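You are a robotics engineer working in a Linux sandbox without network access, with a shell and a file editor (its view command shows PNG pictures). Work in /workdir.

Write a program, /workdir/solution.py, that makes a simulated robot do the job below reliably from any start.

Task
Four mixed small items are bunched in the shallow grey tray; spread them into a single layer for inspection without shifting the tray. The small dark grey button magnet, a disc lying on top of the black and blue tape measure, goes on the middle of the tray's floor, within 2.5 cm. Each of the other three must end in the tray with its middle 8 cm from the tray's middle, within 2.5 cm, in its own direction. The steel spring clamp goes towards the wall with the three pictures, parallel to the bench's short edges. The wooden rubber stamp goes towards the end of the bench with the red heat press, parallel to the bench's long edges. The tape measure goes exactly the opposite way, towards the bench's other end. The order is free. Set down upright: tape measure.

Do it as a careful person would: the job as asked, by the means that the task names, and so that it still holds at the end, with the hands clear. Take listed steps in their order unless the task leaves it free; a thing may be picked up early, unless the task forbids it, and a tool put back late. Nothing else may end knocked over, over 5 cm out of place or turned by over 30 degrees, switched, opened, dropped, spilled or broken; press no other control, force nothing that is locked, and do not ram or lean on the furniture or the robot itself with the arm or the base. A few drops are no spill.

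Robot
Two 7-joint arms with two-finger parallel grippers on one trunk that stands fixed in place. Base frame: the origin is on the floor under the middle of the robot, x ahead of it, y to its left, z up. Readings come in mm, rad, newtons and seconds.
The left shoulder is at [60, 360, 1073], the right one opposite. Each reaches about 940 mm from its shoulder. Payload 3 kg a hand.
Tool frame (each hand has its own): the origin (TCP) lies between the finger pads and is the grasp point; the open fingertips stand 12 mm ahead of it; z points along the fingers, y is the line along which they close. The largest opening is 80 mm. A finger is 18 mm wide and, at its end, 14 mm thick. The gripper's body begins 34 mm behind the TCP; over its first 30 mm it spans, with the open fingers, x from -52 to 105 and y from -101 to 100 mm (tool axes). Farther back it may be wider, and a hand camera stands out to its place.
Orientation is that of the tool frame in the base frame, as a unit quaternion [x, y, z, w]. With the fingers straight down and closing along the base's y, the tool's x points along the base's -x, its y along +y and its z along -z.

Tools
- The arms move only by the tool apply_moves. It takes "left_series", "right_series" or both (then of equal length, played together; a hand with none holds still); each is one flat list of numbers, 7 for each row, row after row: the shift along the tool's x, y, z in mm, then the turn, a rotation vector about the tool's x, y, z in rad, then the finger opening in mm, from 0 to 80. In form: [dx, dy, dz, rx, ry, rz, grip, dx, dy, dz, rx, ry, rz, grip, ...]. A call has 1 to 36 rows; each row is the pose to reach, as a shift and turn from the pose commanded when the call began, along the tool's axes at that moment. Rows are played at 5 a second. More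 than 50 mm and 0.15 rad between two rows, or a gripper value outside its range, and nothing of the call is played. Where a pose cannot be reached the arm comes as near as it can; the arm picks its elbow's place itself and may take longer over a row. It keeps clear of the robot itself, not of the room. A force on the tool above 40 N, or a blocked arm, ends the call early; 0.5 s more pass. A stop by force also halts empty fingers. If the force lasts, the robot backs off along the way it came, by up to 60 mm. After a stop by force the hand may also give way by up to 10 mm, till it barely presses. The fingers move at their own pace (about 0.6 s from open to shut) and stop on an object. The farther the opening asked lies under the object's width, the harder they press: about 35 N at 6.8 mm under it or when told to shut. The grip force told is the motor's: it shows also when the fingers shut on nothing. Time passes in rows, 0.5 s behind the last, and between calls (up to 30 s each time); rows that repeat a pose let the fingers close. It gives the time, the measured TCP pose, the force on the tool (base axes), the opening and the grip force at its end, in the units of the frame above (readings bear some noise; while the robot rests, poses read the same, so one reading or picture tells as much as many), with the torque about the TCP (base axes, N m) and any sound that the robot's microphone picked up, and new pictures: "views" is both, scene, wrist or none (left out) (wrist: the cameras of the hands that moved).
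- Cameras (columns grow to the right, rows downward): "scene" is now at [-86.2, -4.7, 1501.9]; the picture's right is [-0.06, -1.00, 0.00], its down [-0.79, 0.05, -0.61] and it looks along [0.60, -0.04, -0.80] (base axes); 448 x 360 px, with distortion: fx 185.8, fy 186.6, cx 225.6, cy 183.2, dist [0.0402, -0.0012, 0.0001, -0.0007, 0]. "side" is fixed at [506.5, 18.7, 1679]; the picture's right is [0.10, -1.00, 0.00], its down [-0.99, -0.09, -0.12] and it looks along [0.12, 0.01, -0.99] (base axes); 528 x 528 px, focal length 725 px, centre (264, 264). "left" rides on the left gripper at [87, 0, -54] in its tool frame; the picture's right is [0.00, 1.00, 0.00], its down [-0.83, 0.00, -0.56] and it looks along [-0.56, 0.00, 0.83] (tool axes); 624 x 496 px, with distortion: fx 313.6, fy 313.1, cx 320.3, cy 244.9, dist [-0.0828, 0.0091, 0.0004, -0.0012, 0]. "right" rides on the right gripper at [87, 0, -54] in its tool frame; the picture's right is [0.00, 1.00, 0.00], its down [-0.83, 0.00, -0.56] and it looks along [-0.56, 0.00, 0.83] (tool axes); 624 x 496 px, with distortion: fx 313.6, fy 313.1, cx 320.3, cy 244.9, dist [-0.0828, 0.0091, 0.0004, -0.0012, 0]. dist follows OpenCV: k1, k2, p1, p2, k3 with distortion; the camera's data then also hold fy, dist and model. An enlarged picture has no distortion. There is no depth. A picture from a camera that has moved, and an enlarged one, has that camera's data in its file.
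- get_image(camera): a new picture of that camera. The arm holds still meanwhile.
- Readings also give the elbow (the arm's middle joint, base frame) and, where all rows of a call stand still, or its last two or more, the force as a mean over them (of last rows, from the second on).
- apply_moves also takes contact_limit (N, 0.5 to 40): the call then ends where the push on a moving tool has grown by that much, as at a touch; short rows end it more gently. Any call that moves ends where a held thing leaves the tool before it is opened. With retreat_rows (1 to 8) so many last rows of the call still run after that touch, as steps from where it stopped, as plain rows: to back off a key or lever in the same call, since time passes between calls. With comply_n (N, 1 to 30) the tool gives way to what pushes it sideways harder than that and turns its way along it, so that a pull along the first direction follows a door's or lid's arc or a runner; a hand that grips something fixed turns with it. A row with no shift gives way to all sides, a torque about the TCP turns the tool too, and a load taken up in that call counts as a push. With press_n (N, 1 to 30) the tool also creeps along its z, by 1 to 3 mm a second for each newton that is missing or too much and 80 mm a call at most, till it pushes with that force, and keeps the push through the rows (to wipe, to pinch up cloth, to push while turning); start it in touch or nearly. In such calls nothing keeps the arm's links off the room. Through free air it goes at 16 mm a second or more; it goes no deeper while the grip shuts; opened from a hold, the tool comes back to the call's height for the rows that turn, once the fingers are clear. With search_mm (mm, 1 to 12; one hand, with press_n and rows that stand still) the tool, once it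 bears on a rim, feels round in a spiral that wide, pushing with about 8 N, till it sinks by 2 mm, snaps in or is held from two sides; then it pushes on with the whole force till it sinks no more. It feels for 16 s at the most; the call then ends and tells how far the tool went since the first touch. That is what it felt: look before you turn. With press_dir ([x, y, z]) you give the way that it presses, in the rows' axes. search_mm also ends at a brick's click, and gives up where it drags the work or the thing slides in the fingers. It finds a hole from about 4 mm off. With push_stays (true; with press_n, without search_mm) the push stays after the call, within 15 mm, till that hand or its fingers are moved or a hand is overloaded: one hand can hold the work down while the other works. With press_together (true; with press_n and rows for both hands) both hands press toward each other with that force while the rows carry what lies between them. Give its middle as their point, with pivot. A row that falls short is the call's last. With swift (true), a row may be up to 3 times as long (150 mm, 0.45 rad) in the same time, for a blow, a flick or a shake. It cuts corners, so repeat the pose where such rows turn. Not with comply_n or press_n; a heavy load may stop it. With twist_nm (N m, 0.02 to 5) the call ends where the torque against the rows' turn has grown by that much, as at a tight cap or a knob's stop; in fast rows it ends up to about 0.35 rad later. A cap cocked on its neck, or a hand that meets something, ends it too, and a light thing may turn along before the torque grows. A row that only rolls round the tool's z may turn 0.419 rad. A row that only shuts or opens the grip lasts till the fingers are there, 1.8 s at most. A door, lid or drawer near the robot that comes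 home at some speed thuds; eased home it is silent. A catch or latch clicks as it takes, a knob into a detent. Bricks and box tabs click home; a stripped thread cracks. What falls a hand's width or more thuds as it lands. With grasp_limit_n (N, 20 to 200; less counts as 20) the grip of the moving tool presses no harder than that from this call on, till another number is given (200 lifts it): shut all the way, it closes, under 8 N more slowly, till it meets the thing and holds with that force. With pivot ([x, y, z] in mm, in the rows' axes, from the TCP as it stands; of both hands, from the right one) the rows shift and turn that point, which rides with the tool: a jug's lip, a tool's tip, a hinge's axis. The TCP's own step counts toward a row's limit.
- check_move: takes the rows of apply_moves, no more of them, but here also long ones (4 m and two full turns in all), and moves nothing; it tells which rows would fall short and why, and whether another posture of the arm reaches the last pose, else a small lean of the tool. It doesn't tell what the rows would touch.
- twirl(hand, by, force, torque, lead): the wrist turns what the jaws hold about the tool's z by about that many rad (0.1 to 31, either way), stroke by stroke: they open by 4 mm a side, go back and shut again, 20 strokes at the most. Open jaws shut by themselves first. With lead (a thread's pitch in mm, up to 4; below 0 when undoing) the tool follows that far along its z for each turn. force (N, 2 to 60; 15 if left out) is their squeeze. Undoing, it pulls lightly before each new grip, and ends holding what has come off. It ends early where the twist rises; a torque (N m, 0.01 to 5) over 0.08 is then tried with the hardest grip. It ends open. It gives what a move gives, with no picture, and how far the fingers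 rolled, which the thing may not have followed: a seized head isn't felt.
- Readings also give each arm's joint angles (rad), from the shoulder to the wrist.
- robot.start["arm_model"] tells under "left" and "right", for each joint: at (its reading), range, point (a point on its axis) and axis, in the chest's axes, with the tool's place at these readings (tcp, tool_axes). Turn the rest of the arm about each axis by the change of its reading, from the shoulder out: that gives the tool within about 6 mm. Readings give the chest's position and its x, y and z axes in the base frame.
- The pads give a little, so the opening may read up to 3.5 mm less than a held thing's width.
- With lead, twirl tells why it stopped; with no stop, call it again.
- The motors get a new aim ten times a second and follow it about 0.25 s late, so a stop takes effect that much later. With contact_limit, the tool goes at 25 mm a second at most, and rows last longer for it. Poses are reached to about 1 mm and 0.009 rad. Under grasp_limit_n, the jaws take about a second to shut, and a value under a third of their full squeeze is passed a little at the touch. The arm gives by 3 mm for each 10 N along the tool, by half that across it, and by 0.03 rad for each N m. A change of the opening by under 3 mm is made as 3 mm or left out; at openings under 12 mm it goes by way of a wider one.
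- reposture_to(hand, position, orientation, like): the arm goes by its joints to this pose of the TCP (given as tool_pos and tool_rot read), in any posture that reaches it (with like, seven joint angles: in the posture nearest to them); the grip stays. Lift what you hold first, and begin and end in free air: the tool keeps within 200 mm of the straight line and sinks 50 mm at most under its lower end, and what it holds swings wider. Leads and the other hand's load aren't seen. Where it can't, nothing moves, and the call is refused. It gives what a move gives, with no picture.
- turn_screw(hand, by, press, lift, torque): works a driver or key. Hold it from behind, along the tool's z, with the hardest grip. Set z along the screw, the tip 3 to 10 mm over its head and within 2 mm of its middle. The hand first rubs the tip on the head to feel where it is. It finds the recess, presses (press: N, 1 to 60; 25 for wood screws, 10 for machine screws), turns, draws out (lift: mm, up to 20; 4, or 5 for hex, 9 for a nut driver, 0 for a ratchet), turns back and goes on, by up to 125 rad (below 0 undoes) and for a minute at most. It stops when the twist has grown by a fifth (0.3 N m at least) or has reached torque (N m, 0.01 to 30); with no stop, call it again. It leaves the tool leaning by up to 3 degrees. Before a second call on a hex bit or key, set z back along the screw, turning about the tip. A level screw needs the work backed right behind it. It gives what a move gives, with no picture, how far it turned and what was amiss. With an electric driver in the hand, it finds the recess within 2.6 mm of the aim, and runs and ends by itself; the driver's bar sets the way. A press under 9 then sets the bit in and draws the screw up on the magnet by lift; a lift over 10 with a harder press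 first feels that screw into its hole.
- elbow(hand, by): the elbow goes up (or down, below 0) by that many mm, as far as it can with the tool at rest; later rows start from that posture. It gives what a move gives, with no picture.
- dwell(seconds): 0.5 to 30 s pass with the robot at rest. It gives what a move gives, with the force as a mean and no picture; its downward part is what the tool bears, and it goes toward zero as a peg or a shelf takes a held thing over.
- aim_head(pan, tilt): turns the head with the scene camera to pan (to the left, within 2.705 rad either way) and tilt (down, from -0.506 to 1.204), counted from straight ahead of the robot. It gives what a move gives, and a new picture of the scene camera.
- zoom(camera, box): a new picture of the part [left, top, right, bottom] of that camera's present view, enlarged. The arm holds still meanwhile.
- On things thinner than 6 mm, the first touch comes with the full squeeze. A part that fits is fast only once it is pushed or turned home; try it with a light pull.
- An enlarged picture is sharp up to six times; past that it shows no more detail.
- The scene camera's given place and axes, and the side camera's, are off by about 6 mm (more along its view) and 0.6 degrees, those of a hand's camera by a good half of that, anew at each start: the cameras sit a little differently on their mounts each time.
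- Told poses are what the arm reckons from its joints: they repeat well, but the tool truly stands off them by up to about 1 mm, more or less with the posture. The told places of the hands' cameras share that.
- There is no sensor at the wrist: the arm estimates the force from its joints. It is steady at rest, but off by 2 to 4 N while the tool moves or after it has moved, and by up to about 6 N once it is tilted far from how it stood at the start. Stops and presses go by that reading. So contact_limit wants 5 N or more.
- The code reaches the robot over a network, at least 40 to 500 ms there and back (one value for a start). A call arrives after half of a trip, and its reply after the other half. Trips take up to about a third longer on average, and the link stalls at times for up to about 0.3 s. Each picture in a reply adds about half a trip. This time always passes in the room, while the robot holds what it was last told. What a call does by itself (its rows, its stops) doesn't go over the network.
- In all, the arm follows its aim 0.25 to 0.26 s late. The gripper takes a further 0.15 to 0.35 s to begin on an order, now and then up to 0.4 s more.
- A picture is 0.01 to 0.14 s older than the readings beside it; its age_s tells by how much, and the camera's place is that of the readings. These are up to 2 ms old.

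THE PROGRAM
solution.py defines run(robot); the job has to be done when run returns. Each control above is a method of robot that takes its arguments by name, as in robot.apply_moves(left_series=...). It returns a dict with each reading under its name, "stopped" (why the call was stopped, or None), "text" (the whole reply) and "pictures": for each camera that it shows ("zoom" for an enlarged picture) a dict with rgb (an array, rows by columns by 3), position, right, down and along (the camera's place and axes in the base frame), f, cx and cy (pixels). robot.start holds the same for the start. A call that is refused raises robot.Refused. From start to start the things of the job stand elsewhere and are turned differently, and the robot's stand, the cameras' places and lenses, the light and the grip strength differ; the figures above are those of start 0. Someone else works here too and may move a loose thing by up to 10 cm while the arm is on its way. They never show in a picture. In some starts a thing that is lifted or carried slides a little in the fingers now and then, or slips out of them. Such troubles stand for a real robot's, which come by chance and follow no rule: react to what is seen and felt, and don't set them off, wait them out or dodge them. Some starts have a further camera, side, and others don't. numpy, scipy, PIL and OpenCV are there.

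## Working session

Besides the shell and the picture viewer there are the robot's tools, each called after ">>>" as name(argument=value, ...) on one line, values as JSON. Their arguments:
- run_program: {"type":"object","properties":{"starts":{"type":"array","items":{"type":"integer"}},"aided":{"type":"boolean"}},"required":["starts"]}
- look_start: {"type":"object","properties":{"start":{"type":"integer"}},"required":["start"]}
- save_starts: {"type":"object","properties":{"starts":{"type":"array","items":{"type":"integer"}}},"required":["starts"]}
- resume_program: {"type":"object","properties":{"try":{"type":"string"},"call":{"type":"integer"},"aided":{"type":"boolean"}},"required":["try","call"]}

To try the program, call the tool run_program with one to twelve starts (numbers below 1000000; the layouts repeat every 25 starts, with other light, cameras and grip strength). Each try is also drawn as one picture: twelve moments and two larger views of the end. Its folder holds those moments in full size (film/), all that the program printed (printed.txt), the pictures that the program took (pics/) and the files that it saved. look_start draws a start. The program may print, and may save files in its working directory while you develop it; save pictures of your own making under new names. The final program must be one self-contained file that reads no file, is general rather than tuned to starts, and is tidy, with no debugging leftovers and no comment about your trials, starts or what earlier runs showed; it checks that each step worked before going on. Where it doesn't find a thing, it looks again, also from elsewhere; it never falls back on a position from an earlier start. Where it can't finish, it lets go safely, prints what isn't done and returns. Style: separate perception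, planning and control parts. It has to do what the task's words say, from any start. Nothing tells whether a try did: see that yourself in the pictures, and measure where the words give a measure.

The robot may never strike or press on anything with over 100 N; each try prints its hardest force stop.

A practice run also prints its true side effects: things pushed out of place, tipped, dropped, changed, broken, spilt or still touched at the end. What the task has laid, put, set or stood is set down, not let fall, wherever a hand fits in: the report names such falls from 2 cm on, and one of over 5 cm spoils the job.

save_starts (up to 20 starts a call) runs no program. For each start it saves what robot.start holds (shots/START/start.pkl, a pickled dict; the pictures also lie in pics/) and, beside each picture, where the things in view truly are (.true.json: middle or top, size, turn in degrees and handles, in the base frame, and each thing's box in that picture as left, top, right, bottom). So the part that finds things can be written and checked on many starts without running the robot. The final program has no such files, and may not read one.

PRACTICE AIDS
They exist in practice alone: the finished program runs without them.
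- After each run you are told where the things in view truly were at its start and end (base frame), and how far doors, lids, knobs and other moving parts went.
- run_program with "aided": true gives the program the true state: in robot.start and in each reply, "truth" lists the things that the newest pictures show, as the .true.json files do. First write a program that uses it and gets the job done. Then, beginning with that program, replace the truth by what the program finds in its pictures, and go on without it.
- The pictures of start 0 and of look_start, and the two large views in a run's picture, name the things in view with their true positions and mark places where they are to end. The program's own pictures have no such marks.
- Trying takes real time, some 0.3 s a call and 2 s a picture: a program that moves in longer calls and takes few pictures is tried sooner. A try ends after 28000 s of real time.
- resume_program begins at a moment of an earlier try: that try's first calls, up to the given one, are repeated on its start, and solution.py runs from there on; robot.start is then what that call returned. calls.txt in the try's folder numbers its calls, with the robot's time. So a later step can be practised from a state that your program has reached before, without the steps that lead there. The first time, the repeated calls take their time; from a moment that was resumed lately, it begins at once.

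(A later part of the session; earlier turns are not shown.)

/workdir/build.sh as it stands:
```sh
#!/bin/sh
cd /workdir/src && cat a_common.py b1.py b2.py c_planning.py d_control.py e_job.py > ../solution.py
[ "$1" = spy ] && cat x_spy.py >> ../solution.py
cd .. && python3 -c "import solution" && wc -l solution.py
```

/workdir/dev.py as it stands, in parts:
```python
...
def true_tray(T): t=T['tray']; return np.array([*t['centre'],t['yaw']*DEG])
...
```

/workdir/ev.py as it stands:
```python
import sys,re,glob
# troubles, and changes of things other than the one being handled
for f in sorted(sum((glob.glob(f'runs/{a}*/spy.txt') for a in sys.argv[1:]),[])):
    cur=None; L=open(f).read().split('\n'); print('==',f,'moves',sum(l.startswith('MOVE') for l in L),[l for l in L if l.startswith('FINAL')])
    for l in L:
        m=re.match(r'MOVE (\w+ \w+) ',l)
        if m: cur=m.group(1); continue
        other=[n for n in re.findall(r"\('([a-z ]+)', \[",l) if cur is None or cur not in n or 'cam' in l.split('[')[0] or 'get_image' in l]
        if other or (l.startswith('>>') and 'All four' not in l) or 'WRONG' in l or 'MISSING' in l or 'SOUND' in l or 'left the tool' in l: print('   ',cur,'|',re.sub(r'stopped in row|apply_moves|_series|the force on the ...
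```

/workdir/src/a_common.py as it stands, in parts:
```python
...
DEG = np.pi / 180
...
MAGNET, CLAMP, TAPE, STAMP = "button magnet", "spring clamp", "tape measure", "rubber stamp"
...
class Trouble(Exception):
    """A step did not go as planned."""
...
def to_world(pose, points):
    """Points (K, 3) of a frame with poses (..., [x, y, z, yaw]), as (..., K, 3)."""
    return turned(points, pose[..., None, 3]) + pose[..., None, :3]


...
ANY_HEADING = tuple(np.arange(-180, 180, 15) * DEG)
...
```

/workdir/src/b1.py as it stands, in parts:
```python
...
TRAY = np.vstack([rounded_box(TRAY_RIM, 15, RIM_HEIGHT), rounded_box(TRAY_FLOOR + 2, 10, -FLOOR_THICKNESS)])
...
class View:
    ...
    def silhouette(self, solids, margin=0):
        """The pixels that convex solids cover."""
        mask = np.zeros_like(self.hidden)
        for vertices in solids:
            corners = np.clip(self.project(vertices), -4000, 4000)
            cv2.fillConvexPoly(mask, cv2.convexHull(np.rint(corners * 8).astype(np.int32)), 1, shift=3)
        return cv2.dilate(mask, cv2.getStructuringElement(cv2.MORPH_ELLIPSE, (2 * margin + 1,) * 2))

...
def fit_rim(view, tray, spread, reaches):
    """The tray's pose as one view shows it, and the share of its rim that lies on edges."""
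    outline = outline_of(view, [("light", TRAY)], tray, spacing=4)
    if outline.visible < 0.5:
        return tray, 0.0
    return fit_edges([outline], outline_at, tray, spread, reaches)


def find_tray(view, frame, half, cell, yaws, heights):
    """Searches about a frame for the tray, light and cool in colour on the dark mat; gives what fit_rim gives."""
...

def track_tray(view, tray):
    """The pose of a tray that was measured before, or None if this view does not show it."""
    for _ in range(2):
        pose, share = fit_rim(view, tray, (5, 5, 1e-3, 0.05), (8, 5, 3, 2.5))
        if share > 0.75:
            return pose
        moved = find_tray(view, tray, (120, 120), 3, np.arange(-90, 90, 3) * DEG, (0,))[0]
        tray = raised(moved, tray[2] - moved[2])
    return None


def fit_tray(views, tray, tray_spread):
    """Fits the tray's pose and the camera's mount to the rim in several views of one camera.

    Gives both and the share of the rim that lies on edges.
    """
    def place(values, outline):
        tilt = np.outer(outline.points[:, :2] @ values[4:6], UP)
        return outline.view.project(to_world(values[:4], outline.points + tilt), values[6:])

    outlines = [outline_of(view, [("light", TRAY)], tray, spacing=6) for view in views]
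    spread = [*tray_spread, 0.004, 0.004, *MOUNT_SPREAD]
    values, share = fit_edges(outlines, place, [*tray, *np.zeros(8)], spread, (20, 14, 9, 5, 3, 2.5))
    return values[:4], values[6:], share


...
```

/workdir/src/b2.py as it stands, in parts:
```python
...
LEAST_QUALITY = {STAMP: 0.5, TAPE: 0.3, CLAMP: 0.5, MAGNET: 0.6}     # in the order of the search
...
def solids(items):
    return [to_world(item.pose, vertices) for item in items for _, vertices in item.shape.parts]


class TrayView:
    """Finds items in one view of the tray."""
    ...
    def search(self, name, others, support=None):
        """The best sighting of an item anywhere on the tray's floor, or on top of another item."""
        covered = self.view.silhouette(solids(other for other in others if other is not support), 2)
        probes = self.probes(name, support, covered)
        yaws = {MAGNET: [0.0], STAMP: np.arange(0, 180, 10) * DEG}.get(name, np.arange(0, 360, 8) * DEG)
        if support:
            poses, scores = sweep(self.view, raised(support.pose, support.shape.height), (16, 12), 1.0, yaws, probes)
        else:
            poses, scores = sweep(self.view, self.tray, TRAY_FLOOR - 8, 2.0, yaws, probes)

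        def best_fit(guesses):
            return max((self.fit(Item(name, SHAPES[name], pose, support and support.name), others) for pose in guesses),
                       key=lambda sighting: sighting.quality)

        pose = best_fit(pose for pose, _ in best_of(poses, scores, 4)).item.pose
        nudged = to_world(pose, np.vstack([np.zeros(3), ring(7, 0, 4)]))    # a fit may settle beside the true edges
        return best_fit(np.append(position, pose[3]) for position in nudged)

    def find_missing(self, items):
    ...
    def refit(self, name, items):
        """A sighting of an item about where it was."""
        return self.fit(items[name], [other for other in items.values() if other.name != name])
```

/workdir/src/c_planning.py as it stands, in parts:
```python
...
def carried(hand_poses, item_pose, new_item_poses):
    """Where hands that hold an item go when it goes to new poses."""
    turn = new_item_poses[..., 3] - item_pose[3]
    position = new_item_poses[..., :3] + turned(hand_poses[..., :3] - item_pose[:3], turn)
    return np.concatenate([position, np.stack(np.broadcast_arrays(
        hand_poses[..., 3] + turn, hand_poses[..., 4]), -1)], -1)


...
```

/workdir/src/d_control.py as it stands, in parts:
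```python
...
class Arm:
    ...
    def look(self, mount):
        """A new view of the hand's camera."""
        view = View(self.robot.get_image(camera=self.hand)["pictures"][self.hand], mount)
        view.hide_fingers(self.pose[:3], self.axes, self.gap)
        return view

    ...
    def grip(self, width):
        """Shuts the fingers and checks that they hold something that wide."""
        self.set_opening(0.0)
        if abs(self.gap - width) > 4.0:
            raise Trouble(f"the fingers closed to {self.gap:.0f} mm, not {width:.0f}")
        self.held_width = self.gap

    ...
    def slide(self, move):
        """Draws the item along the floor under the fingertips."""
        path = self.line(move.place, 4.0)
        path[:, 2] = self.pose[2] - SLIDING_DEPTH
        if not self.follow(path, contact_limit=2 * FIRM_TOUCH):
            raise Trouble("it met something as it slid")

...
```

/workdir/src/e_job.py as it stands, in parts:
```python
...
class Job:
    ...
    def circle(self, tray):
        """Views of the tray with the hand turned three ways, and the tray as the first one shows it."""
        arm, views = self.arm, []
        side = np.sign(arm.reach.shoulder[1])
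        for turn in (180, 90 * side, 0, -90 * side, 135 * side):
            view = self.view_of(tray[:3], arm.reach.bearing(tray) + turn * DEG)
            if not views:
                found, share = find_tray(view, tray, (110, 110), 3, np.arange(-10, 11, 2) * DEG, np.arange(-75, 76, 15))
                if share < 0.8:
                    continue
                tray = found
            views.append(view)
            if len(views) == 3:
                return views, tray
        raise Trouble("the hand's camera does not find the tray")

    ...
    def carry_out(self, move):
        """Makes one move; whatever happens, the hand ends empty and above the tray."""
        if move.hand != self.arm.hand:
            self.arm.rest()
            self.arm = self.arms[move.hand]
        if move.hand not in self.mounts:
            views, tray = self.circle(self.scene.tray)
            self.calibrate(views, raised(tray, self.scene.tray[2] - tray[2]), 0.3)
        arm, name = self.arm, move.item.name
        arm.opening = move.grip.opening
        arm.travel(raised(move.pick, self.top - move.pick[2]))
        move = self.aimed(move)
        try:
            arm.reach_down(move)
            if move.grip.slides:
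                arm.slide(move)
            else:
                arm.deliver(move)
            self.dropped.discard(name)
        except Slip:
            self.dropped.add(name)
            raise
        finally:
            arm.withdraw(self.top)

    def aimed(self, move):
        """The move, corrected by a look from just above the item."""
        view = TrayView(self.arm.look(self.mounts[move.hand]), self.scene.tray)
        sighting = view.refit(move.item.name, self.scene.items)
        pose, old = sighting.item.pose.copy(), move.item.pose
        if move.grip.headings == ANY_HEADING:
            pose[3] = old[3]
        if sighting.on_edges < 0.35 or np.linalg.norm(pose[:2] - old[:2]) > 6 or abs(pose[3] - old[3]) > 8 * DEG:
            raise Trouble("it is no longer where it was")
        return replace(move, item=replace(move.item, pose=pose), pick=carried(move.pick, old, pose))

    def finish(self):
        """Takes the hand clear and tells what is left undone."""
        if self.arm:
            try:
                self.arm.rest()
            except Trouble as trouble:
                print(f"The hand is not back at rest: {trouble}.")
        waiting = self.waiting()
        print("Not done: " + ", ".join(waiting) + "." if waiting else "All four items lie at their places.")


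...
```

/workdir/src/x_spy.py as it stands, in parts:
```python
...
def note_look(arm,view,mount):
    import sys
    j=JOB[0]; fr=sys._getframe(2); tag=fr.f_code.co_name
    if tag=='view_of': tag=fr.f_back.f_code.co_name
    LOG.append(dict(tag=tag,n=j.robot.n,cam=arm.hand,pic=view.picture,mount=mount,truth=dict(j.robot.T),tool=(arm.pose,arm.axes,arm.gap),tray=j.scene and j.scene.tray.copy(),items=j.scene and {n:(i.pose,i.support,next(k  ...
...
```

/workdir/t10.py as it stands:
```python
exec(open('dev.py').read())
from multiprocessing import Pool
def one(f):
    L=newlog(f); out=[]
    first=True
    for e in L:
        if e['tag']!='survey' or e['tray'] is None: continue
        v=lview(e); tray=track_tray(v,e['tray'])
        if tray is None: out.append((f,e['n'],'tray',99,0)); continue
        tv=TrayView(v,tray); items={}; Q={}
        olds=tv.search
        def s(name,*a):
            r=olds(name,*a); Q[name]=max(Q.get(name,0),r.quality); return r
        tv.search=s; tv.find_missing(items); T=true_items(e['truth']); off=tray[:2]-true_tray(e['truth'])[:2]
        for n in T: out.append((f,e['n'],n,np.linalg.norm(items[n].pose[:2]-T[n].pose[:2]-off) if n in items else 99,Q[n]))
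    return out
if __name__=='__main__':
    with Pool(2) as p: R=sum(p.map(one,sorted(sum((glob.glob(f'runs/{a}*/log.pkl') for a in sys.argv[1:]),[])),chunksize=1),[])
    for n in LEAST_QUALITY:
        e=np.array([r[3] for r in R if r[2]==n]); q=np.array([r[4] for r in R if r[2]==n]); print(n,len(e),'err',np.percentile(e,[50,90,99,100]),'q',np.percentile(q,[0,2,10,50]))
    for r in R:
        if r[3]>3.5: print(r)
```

View /workdir/v/p1.png

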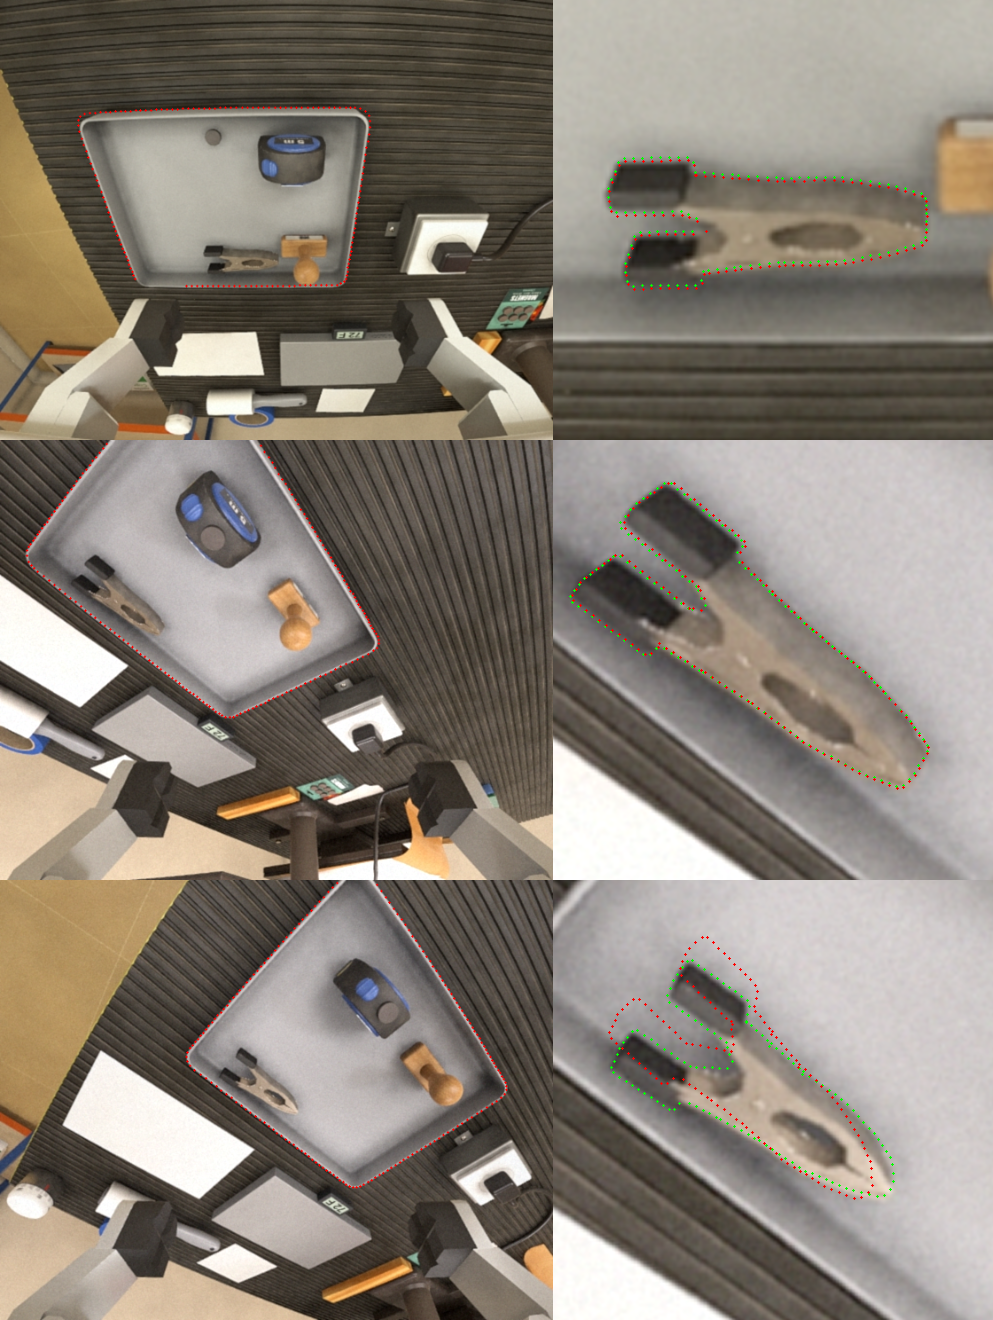

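```bash
cd /workdir && python3 - <<'E'
p='src/b1.py'; s=open(p).read()
a=s.index('def track_tray'); b=s.index('def fit_tray')
s=s[:a]+'''def track_tray(view, tray):
    """The pose of a tray that was measured before, or None if this view does not show it.

    That measurement rests on several views, so it stands unless the tray has clearly moved.
    """
    guess = tray
    for _ in range(2):
        pose, share = fit_rim(view, guess, (5, 5, 1e-3, 0.05), (8, 5, 3, 2.5))
        if share > 0.75:
            moved = np.linalg.norm(to_world(pose, TRAY) - to_world(tray, TRAY), axis=1).max()
            return pose if moved > 9 else tray
        guess = find_tray(view, tray, (120, 120), 3, np.arange(-90, 90, 3) * DEG, (0,))[0]
        guess[2] = tray[2]
    return None


'''+s[b:]
open(p,'w').write(s)
p='src/b2.py'; s=open(p).read()
s=s.replace('''        return best_fit(np.append(position, pose[3]) for position in nudged)
''','''        turns = [0.0] if name == MAGNET else np.array([-10, 0, 10]) * DEG
        return best_fit(np.append(position, pose[3] + turn) for position in nudged for turn in turns)
''')
open(p,'w').write(s)
s=open('t10.py').read()
s=s.replace("off=tray[:2]-true_tray(e['truth'])[:2]","""off=0
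        FP={}
        if e['n']%3==0:
            hid=v.hidden.copy()
            for k,n in enumerate(LEAST_QUALITY):
                v.hidden=hid|v.silhouette(solids([T[n]]),3)
                oth=[T[m] for m in list(LEAST_QUALITY)[:k]]
                FP[n]=max(olds(n,oth,sup).quality for sup in ([None,oth[1]] if n==MAGNET else [None]))""").replace("else 99,Q[n]))","else 99,Q[n],FP.get(n,np.nan)))")
s=s.replace("'q',np.percentile(q,[0,2,10,50]))","'q',np.percentile(q,[0,2,10,50]),'false',np.nanpercentile([r[5] for r in R if r[2]==n],[50,90,100]))").replace("r[3]>3.5","r[3]>4.5")
open('t10.py','w').write(s)
E
grep -n "return frame, 0.0" src/b1.py; export OMP_NUM_THREADS=1 OPENBLAS_NUM_THREADS=1; time python3 t10.py 009 010 011 012 013
```

```text
204:        return frame, 0.0
rubber stamp 319 err [1.   2.15 3.55 4.68] q [0.62 0.67 0.76 0.84] false [0.   0.02 0.06]
tape measure 319 err [1.11 2.18 2.98 3.28] q [0.4  0.5  0.58 0.7 ] false [0.09 0.12 0.14]
spring clamp 319 err [1.04 2.03 2.74 3.15] q [0.59 0.71 0.82 0.9 ] false [0.23 0.32 0.36]
button magnet 319 err [0.98 1.95 2.96 3.36] q [0.84 0.9  0.94 1.  ] false [0.14 0.22 0.31]
('runs/010_start305/log.pkl', 132, 'rubber stamp', np.float64(4.680083980352084), 0.8181818181818182, np.float32(0.03242142))
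real	5m48.305s
user	11m25.066s
sys	0m0.534s
```

```bash
cd /workdir && python3 - <<'E'
p='src/e_job.py'; s=open(p).read()
s=s.replace('''            if move.grip.slides:
                arm.slide(move)
''','''            if move.grip.slides:
                self.check_under_fingertips(move)
                arm.slide(move)
''')
a=s.index('    def aimed(self'); b=s.index('    def finish(self')
s=s[:a]+'''    def sight(self, item):
        view = TrayView(self.arm.look(self.mounts[self.arm.hand]), self.scene.tray)
        return view.refit(item.name, self.scene.items)

    def aimed(self, move):
        """The move, corrected by a look from just above the item."""
        sighting = self.sight(move.item)
        pose, old = sighting.item.pose.copy(), move.item.pose
        if move.grip.headings == ANY_HEADING:
            pose[3] = old[3]
        if sighting.on_edges < 0.35 or np.linalg.norm(pose[:2] - old[:2]) > 6 or abs(pose[3] - old[3]) > 8 * DEG:
            raise Trouble("it is no longer where it was")
        return replace(move, item=replace(move.item, pose=pose), pick=carried(move.pick, old, pose))

    def check_under_fingertips(self, move):
        """A touch does not tell which part of the clamp it met; the magnet is too small for that to matter."""
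        if move.item.name == CLAMP and self.sight(move.item).on_edges < 0.2:
            raise Trouble("it is no longer where it was")

'''+s[b:]
s=s.replace('''                found, share = find_tray(view, tray, (110, 110), 3, np.arange(-10, 11, 2) * DEG, np.arange(-75, 76, 15))
''','''                yaws, heights = np.arange(-10, 11, 2) * DEG, np.arange(-75, 76, 15)
                found, share = find_tray(view, tray, (110, 110), 3, yaws, heights)
''')
open(p,'w').write(s)
p='src/x_spy.py'; s=open(p).read()
s=s.replace("if tag=='view_of': tag","if tag in ('view_of','sight'): tag")
open(p,'w').write(s)
E
./build.sh spy
```

```text
1429 solution.py
```

>>> run_program(starts=[615,616,617,618,619,620,621,622,623,624,608,613], aided=true)

```text
start 615: the program ran to its end; ended at 155 s after 73 calls; force stops 0; side effects: none; picture: runs/014_start615/film.png
truly, at the start (base frame, mm): rubber stamp middle [787.0, -23.0, 803.0], turned -135.0 degrees; tray for finished work top [787.0, -108.0, 764.0], turned -135.0 degrees; steel spring clamp middle [751.0, -143.0, 773.0], turned -135.0 degrees; button magnet middle [706.0, -102.0, 833.0], turned -137.0 degrees; tape measure middle [705.0, -104.0, 797.0], turned -135.0 degrees; clamp arm middle [767.0, -158.0, 773.0], turned to 0.0 degrees (shut -32.0, open 0.0); tray for finished work middle [787.0, -108.0, 777.0], turned -135.0 degrees; press plug middle [930.0, 131.0, 814.0], turned 135.0 degrees; sunset transfer middle [887.0, -357.0, 760.0], its own corners [[910.0, -217.0, 760.0], [751.0, -394.0, 760.0], [865.0, -497.0, 760.0], [1024.0, -320.0, 760.0]], 100% lying open
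truly, at the end (base frame, mm): rubber stamp middle [844.0, -53.0, 803.0], turned -135.0 degrees; tray for finished work top [787.0, -108.0, 764.0], turned -135.0 degrees; steel spring clamp middle [839.0, -160.0, 773.0], turned -135.0 degrees; button magnet middle [789.0, -107.0, 766.0], turned -137.0 degrees; tape measure middle [731.0, -166.0, 797.0], turned -134.0 degrees
truly, parts that move: clamp arm turns from -32 (shut) to 0 (open) degrees: 0 at the start, 0 to 0 on the way, 0 at the end; dial turns from 0 (shut) to 355 (open) degrees: 0 at the start, 0 to 0 on the way, 0 at the end
All four items lie at their places.

start 616: the program ran to its end; ended at 160 s after 73 calls; force stops 0; side effects: none; picture: runs/014_start616/film.png
truly, at the start (base frame, mm): rubber stamp middle [661.0, 173.0, 803.0], turned -135.0 degrees; tray for finished work top [661.0, 88.0, 764.0], turned -135.0 degrees; steel spring clamp middle [625.0, 53.0, 773.0], turned -135.0 degrees; button magnet middle [580.0, 94.0, 833.0], turned -137.0 degrees; tape measure middle [580.0, 92.0, 797.0], turned -135.0 degrees; clamp arm middle [641.0, 38.0, 773.0], turned to 0.0 degrees (shut -32.0, open 0.0); tray for finished work middle [661.0, 88.0, 777.0], turned -135.0 degrees; sunset transfer middle [923.0, -322.0, 760.0], its own corners [[945.0, -182.0, 760.0], [786.0, -359.0, 760.0], [900.0, -462.0, 760.0], [1060.0, -285.0, 760.0]], 100% lying open
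truly, at the end (base frame, mm): rubber stamp middle [718.0, 144.0, 803.0], turned -135.0 degrees; tray for finished work top [661.0, 88.0, 764.0], turned -135.0 degrees; steel spring clamp middle [707.0, 38.0, 773.0], turned -135.0 degrees; button magnet middle [660.0, 90.0, 766.0], turned -137.0 degrees; tape measure middle [603.0, 29.0, 797.0], turned -135.0 degrees
truly, parts that move: clamp arm turns from -32 (shut) to 0 (open) degrees: 0 at the start, 0 to 0 on the way, 0 at the end
All four items lie at their places.

start 617: the program ran to its end; ended at 158 s after 73 calls; force stops 0; side effects: none; picture: runs/014_start617/film.png
truly, at the start (base frame, mm): rubber stamp middle [711.0, 194.0, 803.0], turned -135.0 degrees; tray for finished work top [711.0, 109.0, 764.0], turned -135.0 degrees; steel spring clamp middle [676.0, 74.0, 773.0], turned -135.0 degrees; button magnet middle [630.0, 115.0, 833.0], turned -137.0 degrees; tape measure middle [630.0, 113.0, 797.0], turned -135.0 degrees; tray for finished work middle [711.0, 109.0, 777.0], turned -135.0 degrees; clamp arm middle [691.0, 59.0, 773.0], turned to 0.0 degrees (shut -32.0, open 0.0)
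truly, at the end (base frame, mm): rubber stamp middle [769.0, 167.0, 803.0], turned -135.0 degrees; tray for finished work top [711.0, 109.0, 764.0], turned -135.0 degrees; steel spring clamp middle [760.0, 58.0, 773.0], turned -135.0 degrees; button magnet middle [713.0, 111.0, 766.0], turned -137.0 degrees; tape measure middle [655.0, 52.0, 797.0], turned -134.0 degrees
truly, parts that move: clamp arm turns from -32 (shut) to 0 (open) degrees: 0 at the start, 0 to 0 on the way, 0 at the end
All four items lie at their places.

start 618: the program ran to its end; ended at 162 s after 74 calls; force stops 0; side effects: none; picture: runs/014_start618/film.png
truly, at the start (base frame, mm): rubber stamp middle [698.0, 76.0, 803.0], turned -135.0 degrees; tray for finished work top [698.0, -9.0, 764.0], turned -135.0 degrees; steel spring clamp middle [662.0, -44.0, 773.0], turned -135.0 degrees; button magnet middle [617.0, -3.0, 833.0], turned -137.0 degrees; tape measure middle [616.0, -5.0, 797.0], turned -135.0 degrees; clamp arm middle [678.0, -59.0, 773.0], turned to 0.0 degrees (shut -32.0, open 0.0); tray for finished work middle [698.0, -9.0, 777.0], turned -135.0 degrees
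truly, at the end (base frame, mm): rubber stamp middle [754.0, 47.0, 803.0], turned -135.0 degrees; tray for finished work top [698.0, -9.0, 764.0], turned -135.0 degrees; steel spring clamp middle [746.0, -60.0, 773.0], turned -136.0 degrees; button magnet middle [697.0, -9.0, 766.0], turned -138.0 degrees; tape measure middle [639.0, -65.0, 797.0], turned -135.0 degrees
truly, parts that move: clamp arm turns from -32 (shut) to 0 (open) degrees: 0 at the start, 0 to 0 on the way, 0 at the end
All four items lie at their places.

start 619: the program ran to its end; ended at 191 s after 91 calls; force stops 0; side effects: none; picture: runs/014_start619/film.png
truly, at the start (base frame, mm): rubber stamp middle [638.0, 125.0, 803.0], turned -135.0 degrees; tray for finished work top [639.0, 40.0, 764.0], turned -135.0 degrees; steel spring clamp middle [603.0, 5.0, 773.0], turned -135.0 degrees; button magnet middle [558.0, 46.0, 833.0], turned -137.0 degrees; tape measure middle [557.0, 44.0, 797.0], turned -135.0 degrees; clamp arm middle [618.0, -10.0, 773.0], turned to 0.0 degrees (shut -32.0, open 0.0); tray for finished work middle [639.0, 40.0, 777.0], turned -135.0 degrees
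truly, at the end (base frame, mm): rubber stamp middle [695.0, 97.0, 803.0], turned -134.0 degrees; tray for finished work top [639.0, 40.0, 764.0], turned -135.0 degrees; steel spring clamp middle [687.0, -11.0, 773.0], turned -135.0 degrees; button magnet middle [638.0, 39.0, 766.0], turned -138.0 degrees; tape measure middle [581.0, -17.0, 797.0], turned -135.0 degrees
truly, parts that move: clamp arm turns from -32 (shut) to 0 (open) degrees: 0 at the start, 0 to 0 on the way, 0 at the end
tape measure: it touched something too soon, and was taken back; looking again
All four items lie at their places.

start 620: the program ran to its end; ended at 322 s after 127 calls; force stops 0; side effects: none; picture: runs/014_start620/film.png
truly, at the start (base frame, mm): rubber stamp middle [777.0, 155.0, 804.0], turned -135.0 degrees; tray for finished work top [777.0, 70.0, 765.0], turned -135.0 degrees; steel spring clamp middle [741.0, 35.0, 774.0], turned -135.0 degrees; button magnet middle [696.0, 77.0, 834.0], turned -139.0 degrees; tape measure middle [695.0, 74.0, 798.0], turned -135.0 degrees; clamp arm middle [757.0, 20.0, 774.0], turned to 0.0 degrees (shut -32.0, open 0.0); tray for finished work middle [777.0, 70.0, 779.0], turned -135.0 degrees
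truly, at the end (base frame, mm): rubber stamp middle [834.0, 127.0, 805.0], turned -135.0 degrees; tray for finished work top [778.0, 70.0, 765.0], turned -135.0 degrees; steel spring clamp middle [827.0, 24.0, 774.0], turned -167.0 degrees; button magnet middle [775.0, 66.0, 768.0], turned -141.0 degrees; tape measure middle [718.0, 14.0, 798.0], turned 166.0 degrees
truly, parts that move: clamp arm turns from -32 (shut) to 0 (open) degrees: 0 at the start, 0 to 0 on the way, 0 at the end
spring clamp: the hand met something on its way down; looking again
All four items lie at their places.

start 621: the program ran to its end; ended at 168 s after 74 calls; force stops 0; side effects: none; picture: runs/014_start621/film.png
truly, at the start (base frame, mm): rubber stamp middle [743.0, 91.0, 803.0], turned -135.0 degrees; tray for finished work top [743.0, 7.0, 764.0], turned -135.0 degrees; steel spring clamp middle [707.0, -29.0, 773.0], turned -135.0 degrees; button magnet middle [662.0, 12.0, 833.0], turned -137.0 degrees; tape measure middle [662.0, 10.0, 797.0], turned -135.0 degrees; tray for finished work middle [743.0, 7.0, 777.0], turned -135.0 degrees; clamp arm middle [723.0, -44.0, 773.0], turned to 0.0 degrees (shut -32.0, open 0.0)
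truly, at the end (base frame, mm): rubber stamp middle [801.0, 62.0, 803.0], turned -135.0 degrees; tray for finished work top [743.0, 7.0, 764.0], turned -135.0 degrees; steel spring clamp middle [795.0, -46.0, 773.0], turned -135.0 degrees; button magnet middle [744.0, 7.0, 766.0], turned -138.0 degrees; tape measure middle [686.0, -50.0, 797.0], turned -135.0 degrees
truly, parts that move: clamp arm turns from -32 (shut) to 0 (open) degrees: 0 at the start, 0 to 0 on the way, 0 at the end
All four items lie at their places.

start 622: the program ran to its end; ended at 152 s after 74 calls; force stops 0; side effects: none; picture: runs/014_start622/film.png
truly, at the start (base frame, mm): rubber stamp middle [751.0, 13.0, 803.0], turned -135.0 degrees; tray for finished work top [751.0, -72.0, 764.0], turned -135.0 degrees; steel spring clamp middle [715.0, -107.0, 773.0], turned -135.0 degrees; button magnet middle [670.0, -66.0, 833.0], turned -137.0 degrees; tape measure middle [669.0, -68.0, 797.0], turned -135.0 degrees; clamp arm middle [731.0, -122.0, 773.0], turned to 0.0 degrees (shut -32.0, open 0.0); tray for finished work middle [751.0, -72.0, 777.0], turned -135.0 degrees
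truly, at the end (base frame, mm): rubber stamp middle [806.0, -17.0, 803.0], turned -135.0 degrees; tray for finished work top [751.0, -72.0, 764.0], turned -135.0 degrees; steel spring clamp middle [803.0, -124.0, 773.0], turned -135.0 degrees; button magnet middle [750.0, -72.0, 766.0], turned -139.0 degrees; tape measure middle [692.0, -129.0, 797.0], turned -135.0 degrees
truly, parts that move: clamp arm turns from -32 (shut) to 0 (open) degrees: 0 at the start, 0 to 0 on the way, 0 at the end
All four items lie at their places.

start 623: the program ran to its end; ended at 149 s after 73 calls; force stops 0; side effects: none; picture: runs/014_start623/film.png
truly, at the start (base frame, mm): rubber stamp middle [798.0, 37.0, 803.0], turned -135.0 degrees; tray for finished work top [798.0, -48.0, 764.0], turned -135.0 degrees; steel spring clamp middle [762.0, -83.0, 773.0], turned -135.0 degrees; button magnet middle [717.0, -42.0, 833.0], turned -137.0 degrees; tape measure middle [716.0, -44.0, 797.0], turned -135.0 degrees; tray for finished work middle [798.0, -48.0, 777.0], turned -135.0 degrees; clamp arm middle [777.0, -98.0, 773.0], turned to 0.0 degrees (shut -32.0, open 0.0)
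truly, at the end (base frame, mm): rubber stamp middle [853.0, 11.0, 803.0], turned -135.0 degrees; tray for finished work top [798.0, -48.0, 764.0], turned -135.0 degrees; steel spring clamp middle [848.0, -100.0, 773.0], turned -135.0 degrees; button magnet middle [795.0, -49.0, 766.0], turned -153.0 degrees; tape measure middle [739.0, -106.0, 797.0], turned -135.0 degrees
truly, parts that move: clamp arm turns from -32 (shut) to 0 (open) degrees: 0 at the start, 0 to 0 on the way, 0 at the end
All four items lie at their places.

start 624: the program ran to its end; ended at 178 s after 74 calls; force stops 0; side effects: none; picture: runs/014_start624/film.png
truly, at the start (base frame, mm): rubber stamp middle [798.0, 37.0, 803.0], turned -135.0 degrees; tray for finished work top [798.0, -48.0, 764.0], turned -135.0 degrees; steel spring clamp middle [762.0, -83.0, 773.0], turned -135.0 degrees; button magnet middle [717.0, -42.0, 833.0], turned -137.0 degrees; tape measure middle [716.0, -44.0, 797.0], turned -135.0 degrees; clamp arm middle [777.0, -98.0, 773.0], turned to 0.0 degrees (shut -32.0, open 0.0)
truly, at the end (base frame, mm): rubber stamp middle [854.0, 8.0, 803.0], turned -135.0 degrees; tray for finished work top [798.0, -48.0, 764.0], turned -135.0 degrees; steel spring clamp middle [850.0, -100.0, 773.0], turned -135.0 degrees; button magnet middle [798.0, -51.0, 766.0], turned -151.0 degrees; tape measure middle [741.0, -107.0, 797.0], turned -135.0 degrees
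truly, parts that move: clamp arm turns from -32 (shut) to 0 (open) degrees: 0 at the start, 0 to 0 on the way, 0 at the end
All four items lie at their places.

start 608: the program ran to its end; ended at 180 s after 85 calls; force stops 0; side effects: none; picture: runs/014_start608/film.png
truly, at the start (base frame, mm): rubber stamp middle [674.0, 52.0, 803.0], turned -135.0 degrees; tray for finished work top [674.0, -33.0, 764.0], turned -135.0 degrees; steel spring clamp middle [638.0, -68.0, 773.0], turned -135.0 degrees; button magnet middle [593.0, -27.0, 833.0], turned -137.0 degrees; tape measure middle [592.0, -29.0, 797.0], turned -135.0 degrees; clamp arm middle [653.0, -83.0, 773.0], turned to 0.0 degrees (shut -32.0, open 0.0); tray for finished work middle [674.0, -33.0, 777.0], turned -135.0 degrees
truly, at the end (base frame, mm): rubber stamp middle [731.0, 23.0, 803.0], turned -135.0 degrees; tray for finished work top [674.0, -33.0, 764.0], turned -135.0 degrees; steel spring clamp middle [734.0, -96.0, 773.0], turned 36.0 degrees; button magnet middle [676.0, -32.0, 766.0], turned -137.0 degrees; tape measure middle [618.0, -92.0, 797.0], turned -135.0 degrees
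truly, parts that move: clamp arm turns from -32 (shut) to 0 (open) degrees: 0 at the start, 0 to 0 on the way, 0 at the end
spring clamp: the hand met something on its way down; looking again
All four items lie at their places.

start 613: the program ran to its end; ended at 150 s after 73 calls; force stops 0; side effects: none; picture: runs/014_start613/film.png
truly, at the start (base frame, mm): rubber stamp middle [805.0, 29.0, 803.0], turned -135.0 degrees; tray for finished work top [805.0, -56.0, 764.0], turned -135.0 degrees; steel spring clamp middle [770.0, -91.0, 773.0], turned -135.0 degrees; button magnet middle [724.0, -50.0, 833.0], turned -137.0 degrees; tape measure middle [724.0, -52.0, 797.0], turned -135.0 degrees; tray for finished work middle [805.0, -56.0, 777.0], turned -135.0 degrees; clamp arm middle [785.0, -106.0, 773.0], turned to 0.0 degrees (shut -32.0, open 0.0)
truly, at the end (base frame, mm): rubber stamp middle [862.0, 1.0, 803.0], turned -135.0 degrees; tray for finished work top [806.0, -56.0, 764.0], turned -135.0 degrees; steel spring clamp middle [853.0, -110.0, 773.0], turned -135.0 degrees; button magnet middle [803.0, -56.0, 766.0], turned -153.0 degrees; tape measure middle [749.0, -114.0, 797.0], turned -135.0 degrees
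truly, parts that move: clamp arm turns from -32 (shut) to 0 (open) degrees: 0 at the start, 0 to 0 on the way, 0 at the end
All four items lie at their places.
```

```bash
cd /workdir && ls && python3 ev.py 014 2>&1 | tail -60 && grep "refit spring clamp" runs/014*/spy.txt | head -60
```

```text
build.sh
dev.py
devlib.py
e1.py
e2.py
e3.py
ev.py
explib.py
mont.py
moved.py
pics
runs
shots
solution.py
spy.txt
src
src_v1
start0
summ.py
t0.py
t1.py
t10.py
t11.py
t1b.py
t2.py
t3.py
t4.py
t4s.py
t5.py
t6.py
t7.py
t8.py
t9.py
tdbg.py
tmc.py
tmc2.py
tplan.py
v
== runs/014_start608/spy.txt moves 5 ["FINAL {' stamp': (0.7, 0), ' clamp': (7.3, 0), 'magnet': (2.2, 0), 'easure': (2.5, 1)}"]
    spring clamp | >> spring clamp: the hand met something on its way down; looking again
== runs/014_start613/spy.txt moves 4 ["FINAL {' stamp': (0.7, 0), ' clamp': (9.9, 0), 'magnet': (3.0, 0), 'easure': (1.5, 1)}"]
== runs/014_start615/spy.txt moves 4 ["FINAL {' stamp': (1.6, 0), ' clamp': (6.5, 0), 'magnet': (2.2, 0), 'easure': (1.5, 1)}"]
== runs/014_start616/spy.txt moves 4 ["FINAL {' stamp': (0.7, 0), ' clamp': (12.4, 0), 'magnet': (2.2, 0), 'easure': (2.8, 1)}"]
== runs/014_start617/spy.txt moves 4 ["FINAL {' stamp': (2.0, 0), ' clamp': (9.4, 0), 'magnet': (2.8, 0), 'easure': (0.7, 1)}"]
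    button magnet | #37 t=79.4  left [[630.6, 115.8, 843.0]] [16.5]   [('tape measure', [628.0, 114.0, 797.0], -135.0, 1)]
== runs/014_start618/spy.txt moves 4 ["FINAL {' stamp': (0.8, 0), ' clamp': (10.2, 0), 'magnet': (1.0, 0), 'easure': (2.5, 1)}"]
== runs/014_start619/spy.txt moves 5 ["FINAL {' stamp': (0.7, 0), ' clamp': (10.2, 0), 'magnet': (1.4, 0), 'easure': (1.5, 1)}"]
    tape measure | >> tape measure: it touched something too soon, and was taken back; looking again
== runs/014_start620/spy.txt moves 8 ["FINAL {' stamp': (0.7, 0), ' clamp': (13.0, 0), 'magnet': (5.0, 0), 'easure': (3.5, 0)}"]
    spring clamp | #51 t=138.3  left contact_limit [[750.3, 26.4, 807.0]] [1.9]   [('steel spring clamp', [831.0, 71.0, 774.0], 176.0, 1), ('button magnet', [793.0, 124.0, 767.0], -125.0, 1)]
    spring clamp | >> spring clamp: the hand met something on its way down; looking again
== runs/014_start621/spy.txt moves 4 ["FINAL {' stamp': (2.1, 0), ' clamp': (5.8, 0), 'magnet': (1.0, 0), 'easure': (0.6, 1)}"]
== runs/014_start622/spy.txt moves 4 ["FINAL {' stamp': (2.2, 0), ' clamp': (6.5, 0), 'magnet': (1.0, 0), 'easure': (2.5, 1)}"]
    button magnet | #37 t=78.5  right [[671.1, -63.8, 843.0]] [16.8]   [('tape measure', [668.0, -66.0, 797.0], -135.0, 1)]
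== runs/014_start623/spy.txt moves 4 ["FINAL {' stamp': (2.9, 0), ' clamp': (8.0, 0), 'magnet': (3.2, 0), 'easure': (2.8, 1)}"]
== runs/014_start624/spy.txt moves 4 ["FINAL {' stamp': (0.8, 0), ' clamp': (6.5, 0), 'magnet': (3.0, 0), 'easure': (2.5, 1)}"]
runs/014_start608/spy.txt:  refit spring clamp edges 0.70 visible 1.00 colour 1.06
runs/014_start608/spy.txt:  refit spring clamp edges 0.76 visible 1.00 colour 1.12
runs/014_start613/spy.txt:  refit spring clamp edges 0.73 visible 1.00 colour 1.09
runs/014_start613/spy.txt:  refit spring clamp edges 0.68 visible 0.82 colour 0.19
runs/014_start615/spy.txt:  refit spring clamp edges 0.70 visible 1.00 colour 1.14
runs/014_start615/spy.txt:  refit spring clamp edges 0.43 visible 0.84 colour 0.16
runs/014_start616/spy.txt:  refit spring clamp edges 0.72 visible 1.00 colour 1.14
runs/014_start616/spy.txt:  refit spring clamp edges 0.68 visible 0.62 colour 0.31
runs/014_start617/spy.txt:  refit spring clamp edges 0.73 visible 1.00 colour 1.13
runs/014_start617/spy.txt:  refit spring clamp edges 0.77 visible 0.32 colour 0.42
runs/014_start618/spy.txt:  refit spring clamp edges 0.75 visible 1.00 colour 1.03
runs/014_start618/spy.txt:  refit spring clamp edges 0.70 visible 0.33 colour 0.23
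runs/014_start619/spy.txt:  refit spring clamp edges 0.78 visible 1.00 colour 1.15
runs/014_start619/spy.txt:  refit spring clamp edges 0.71 visible 0.60 colour 0.30
runs/014_start620/spy.txt:  refit spring clamp edges 0.76 visible 0.82 colour 0.87
runs/014_start620/spy.txt:  refit spring clamp edges 0.86 visible 1.00 colour 1.10
runs/014_start621/spy.txt:  refit spring clamp edges 0.66 visible 1.00 colour 1.16
runs/014_start621/spy.txt:  refit spring clamp edges 0.40 visible 0.85 colour 0.51
runs/014_start622/spy.txt:  refit spring clamp edges 0.62 visible 1.00 colour 1.08
runs/014_start622/spy.txt:  refit spring clamp edges 0.57 visible 0.77 colour 0.43
runs/014_start623/spy.txt:  refit spring clamp edges 0.62 visible 1.00 colour 1.10
runs/014_start623/spy.txt:  refit spring clamp edges 0.47 visible 0.83 colour 0.08
runs/014_start624/spy.txt:  refit spring clamp edges 0.72 visible 1.00 colour 1.07
runs/014_start624/spy.txt:  refit spring clamp edges 0.47 visible 0.84 colour 0.11
```

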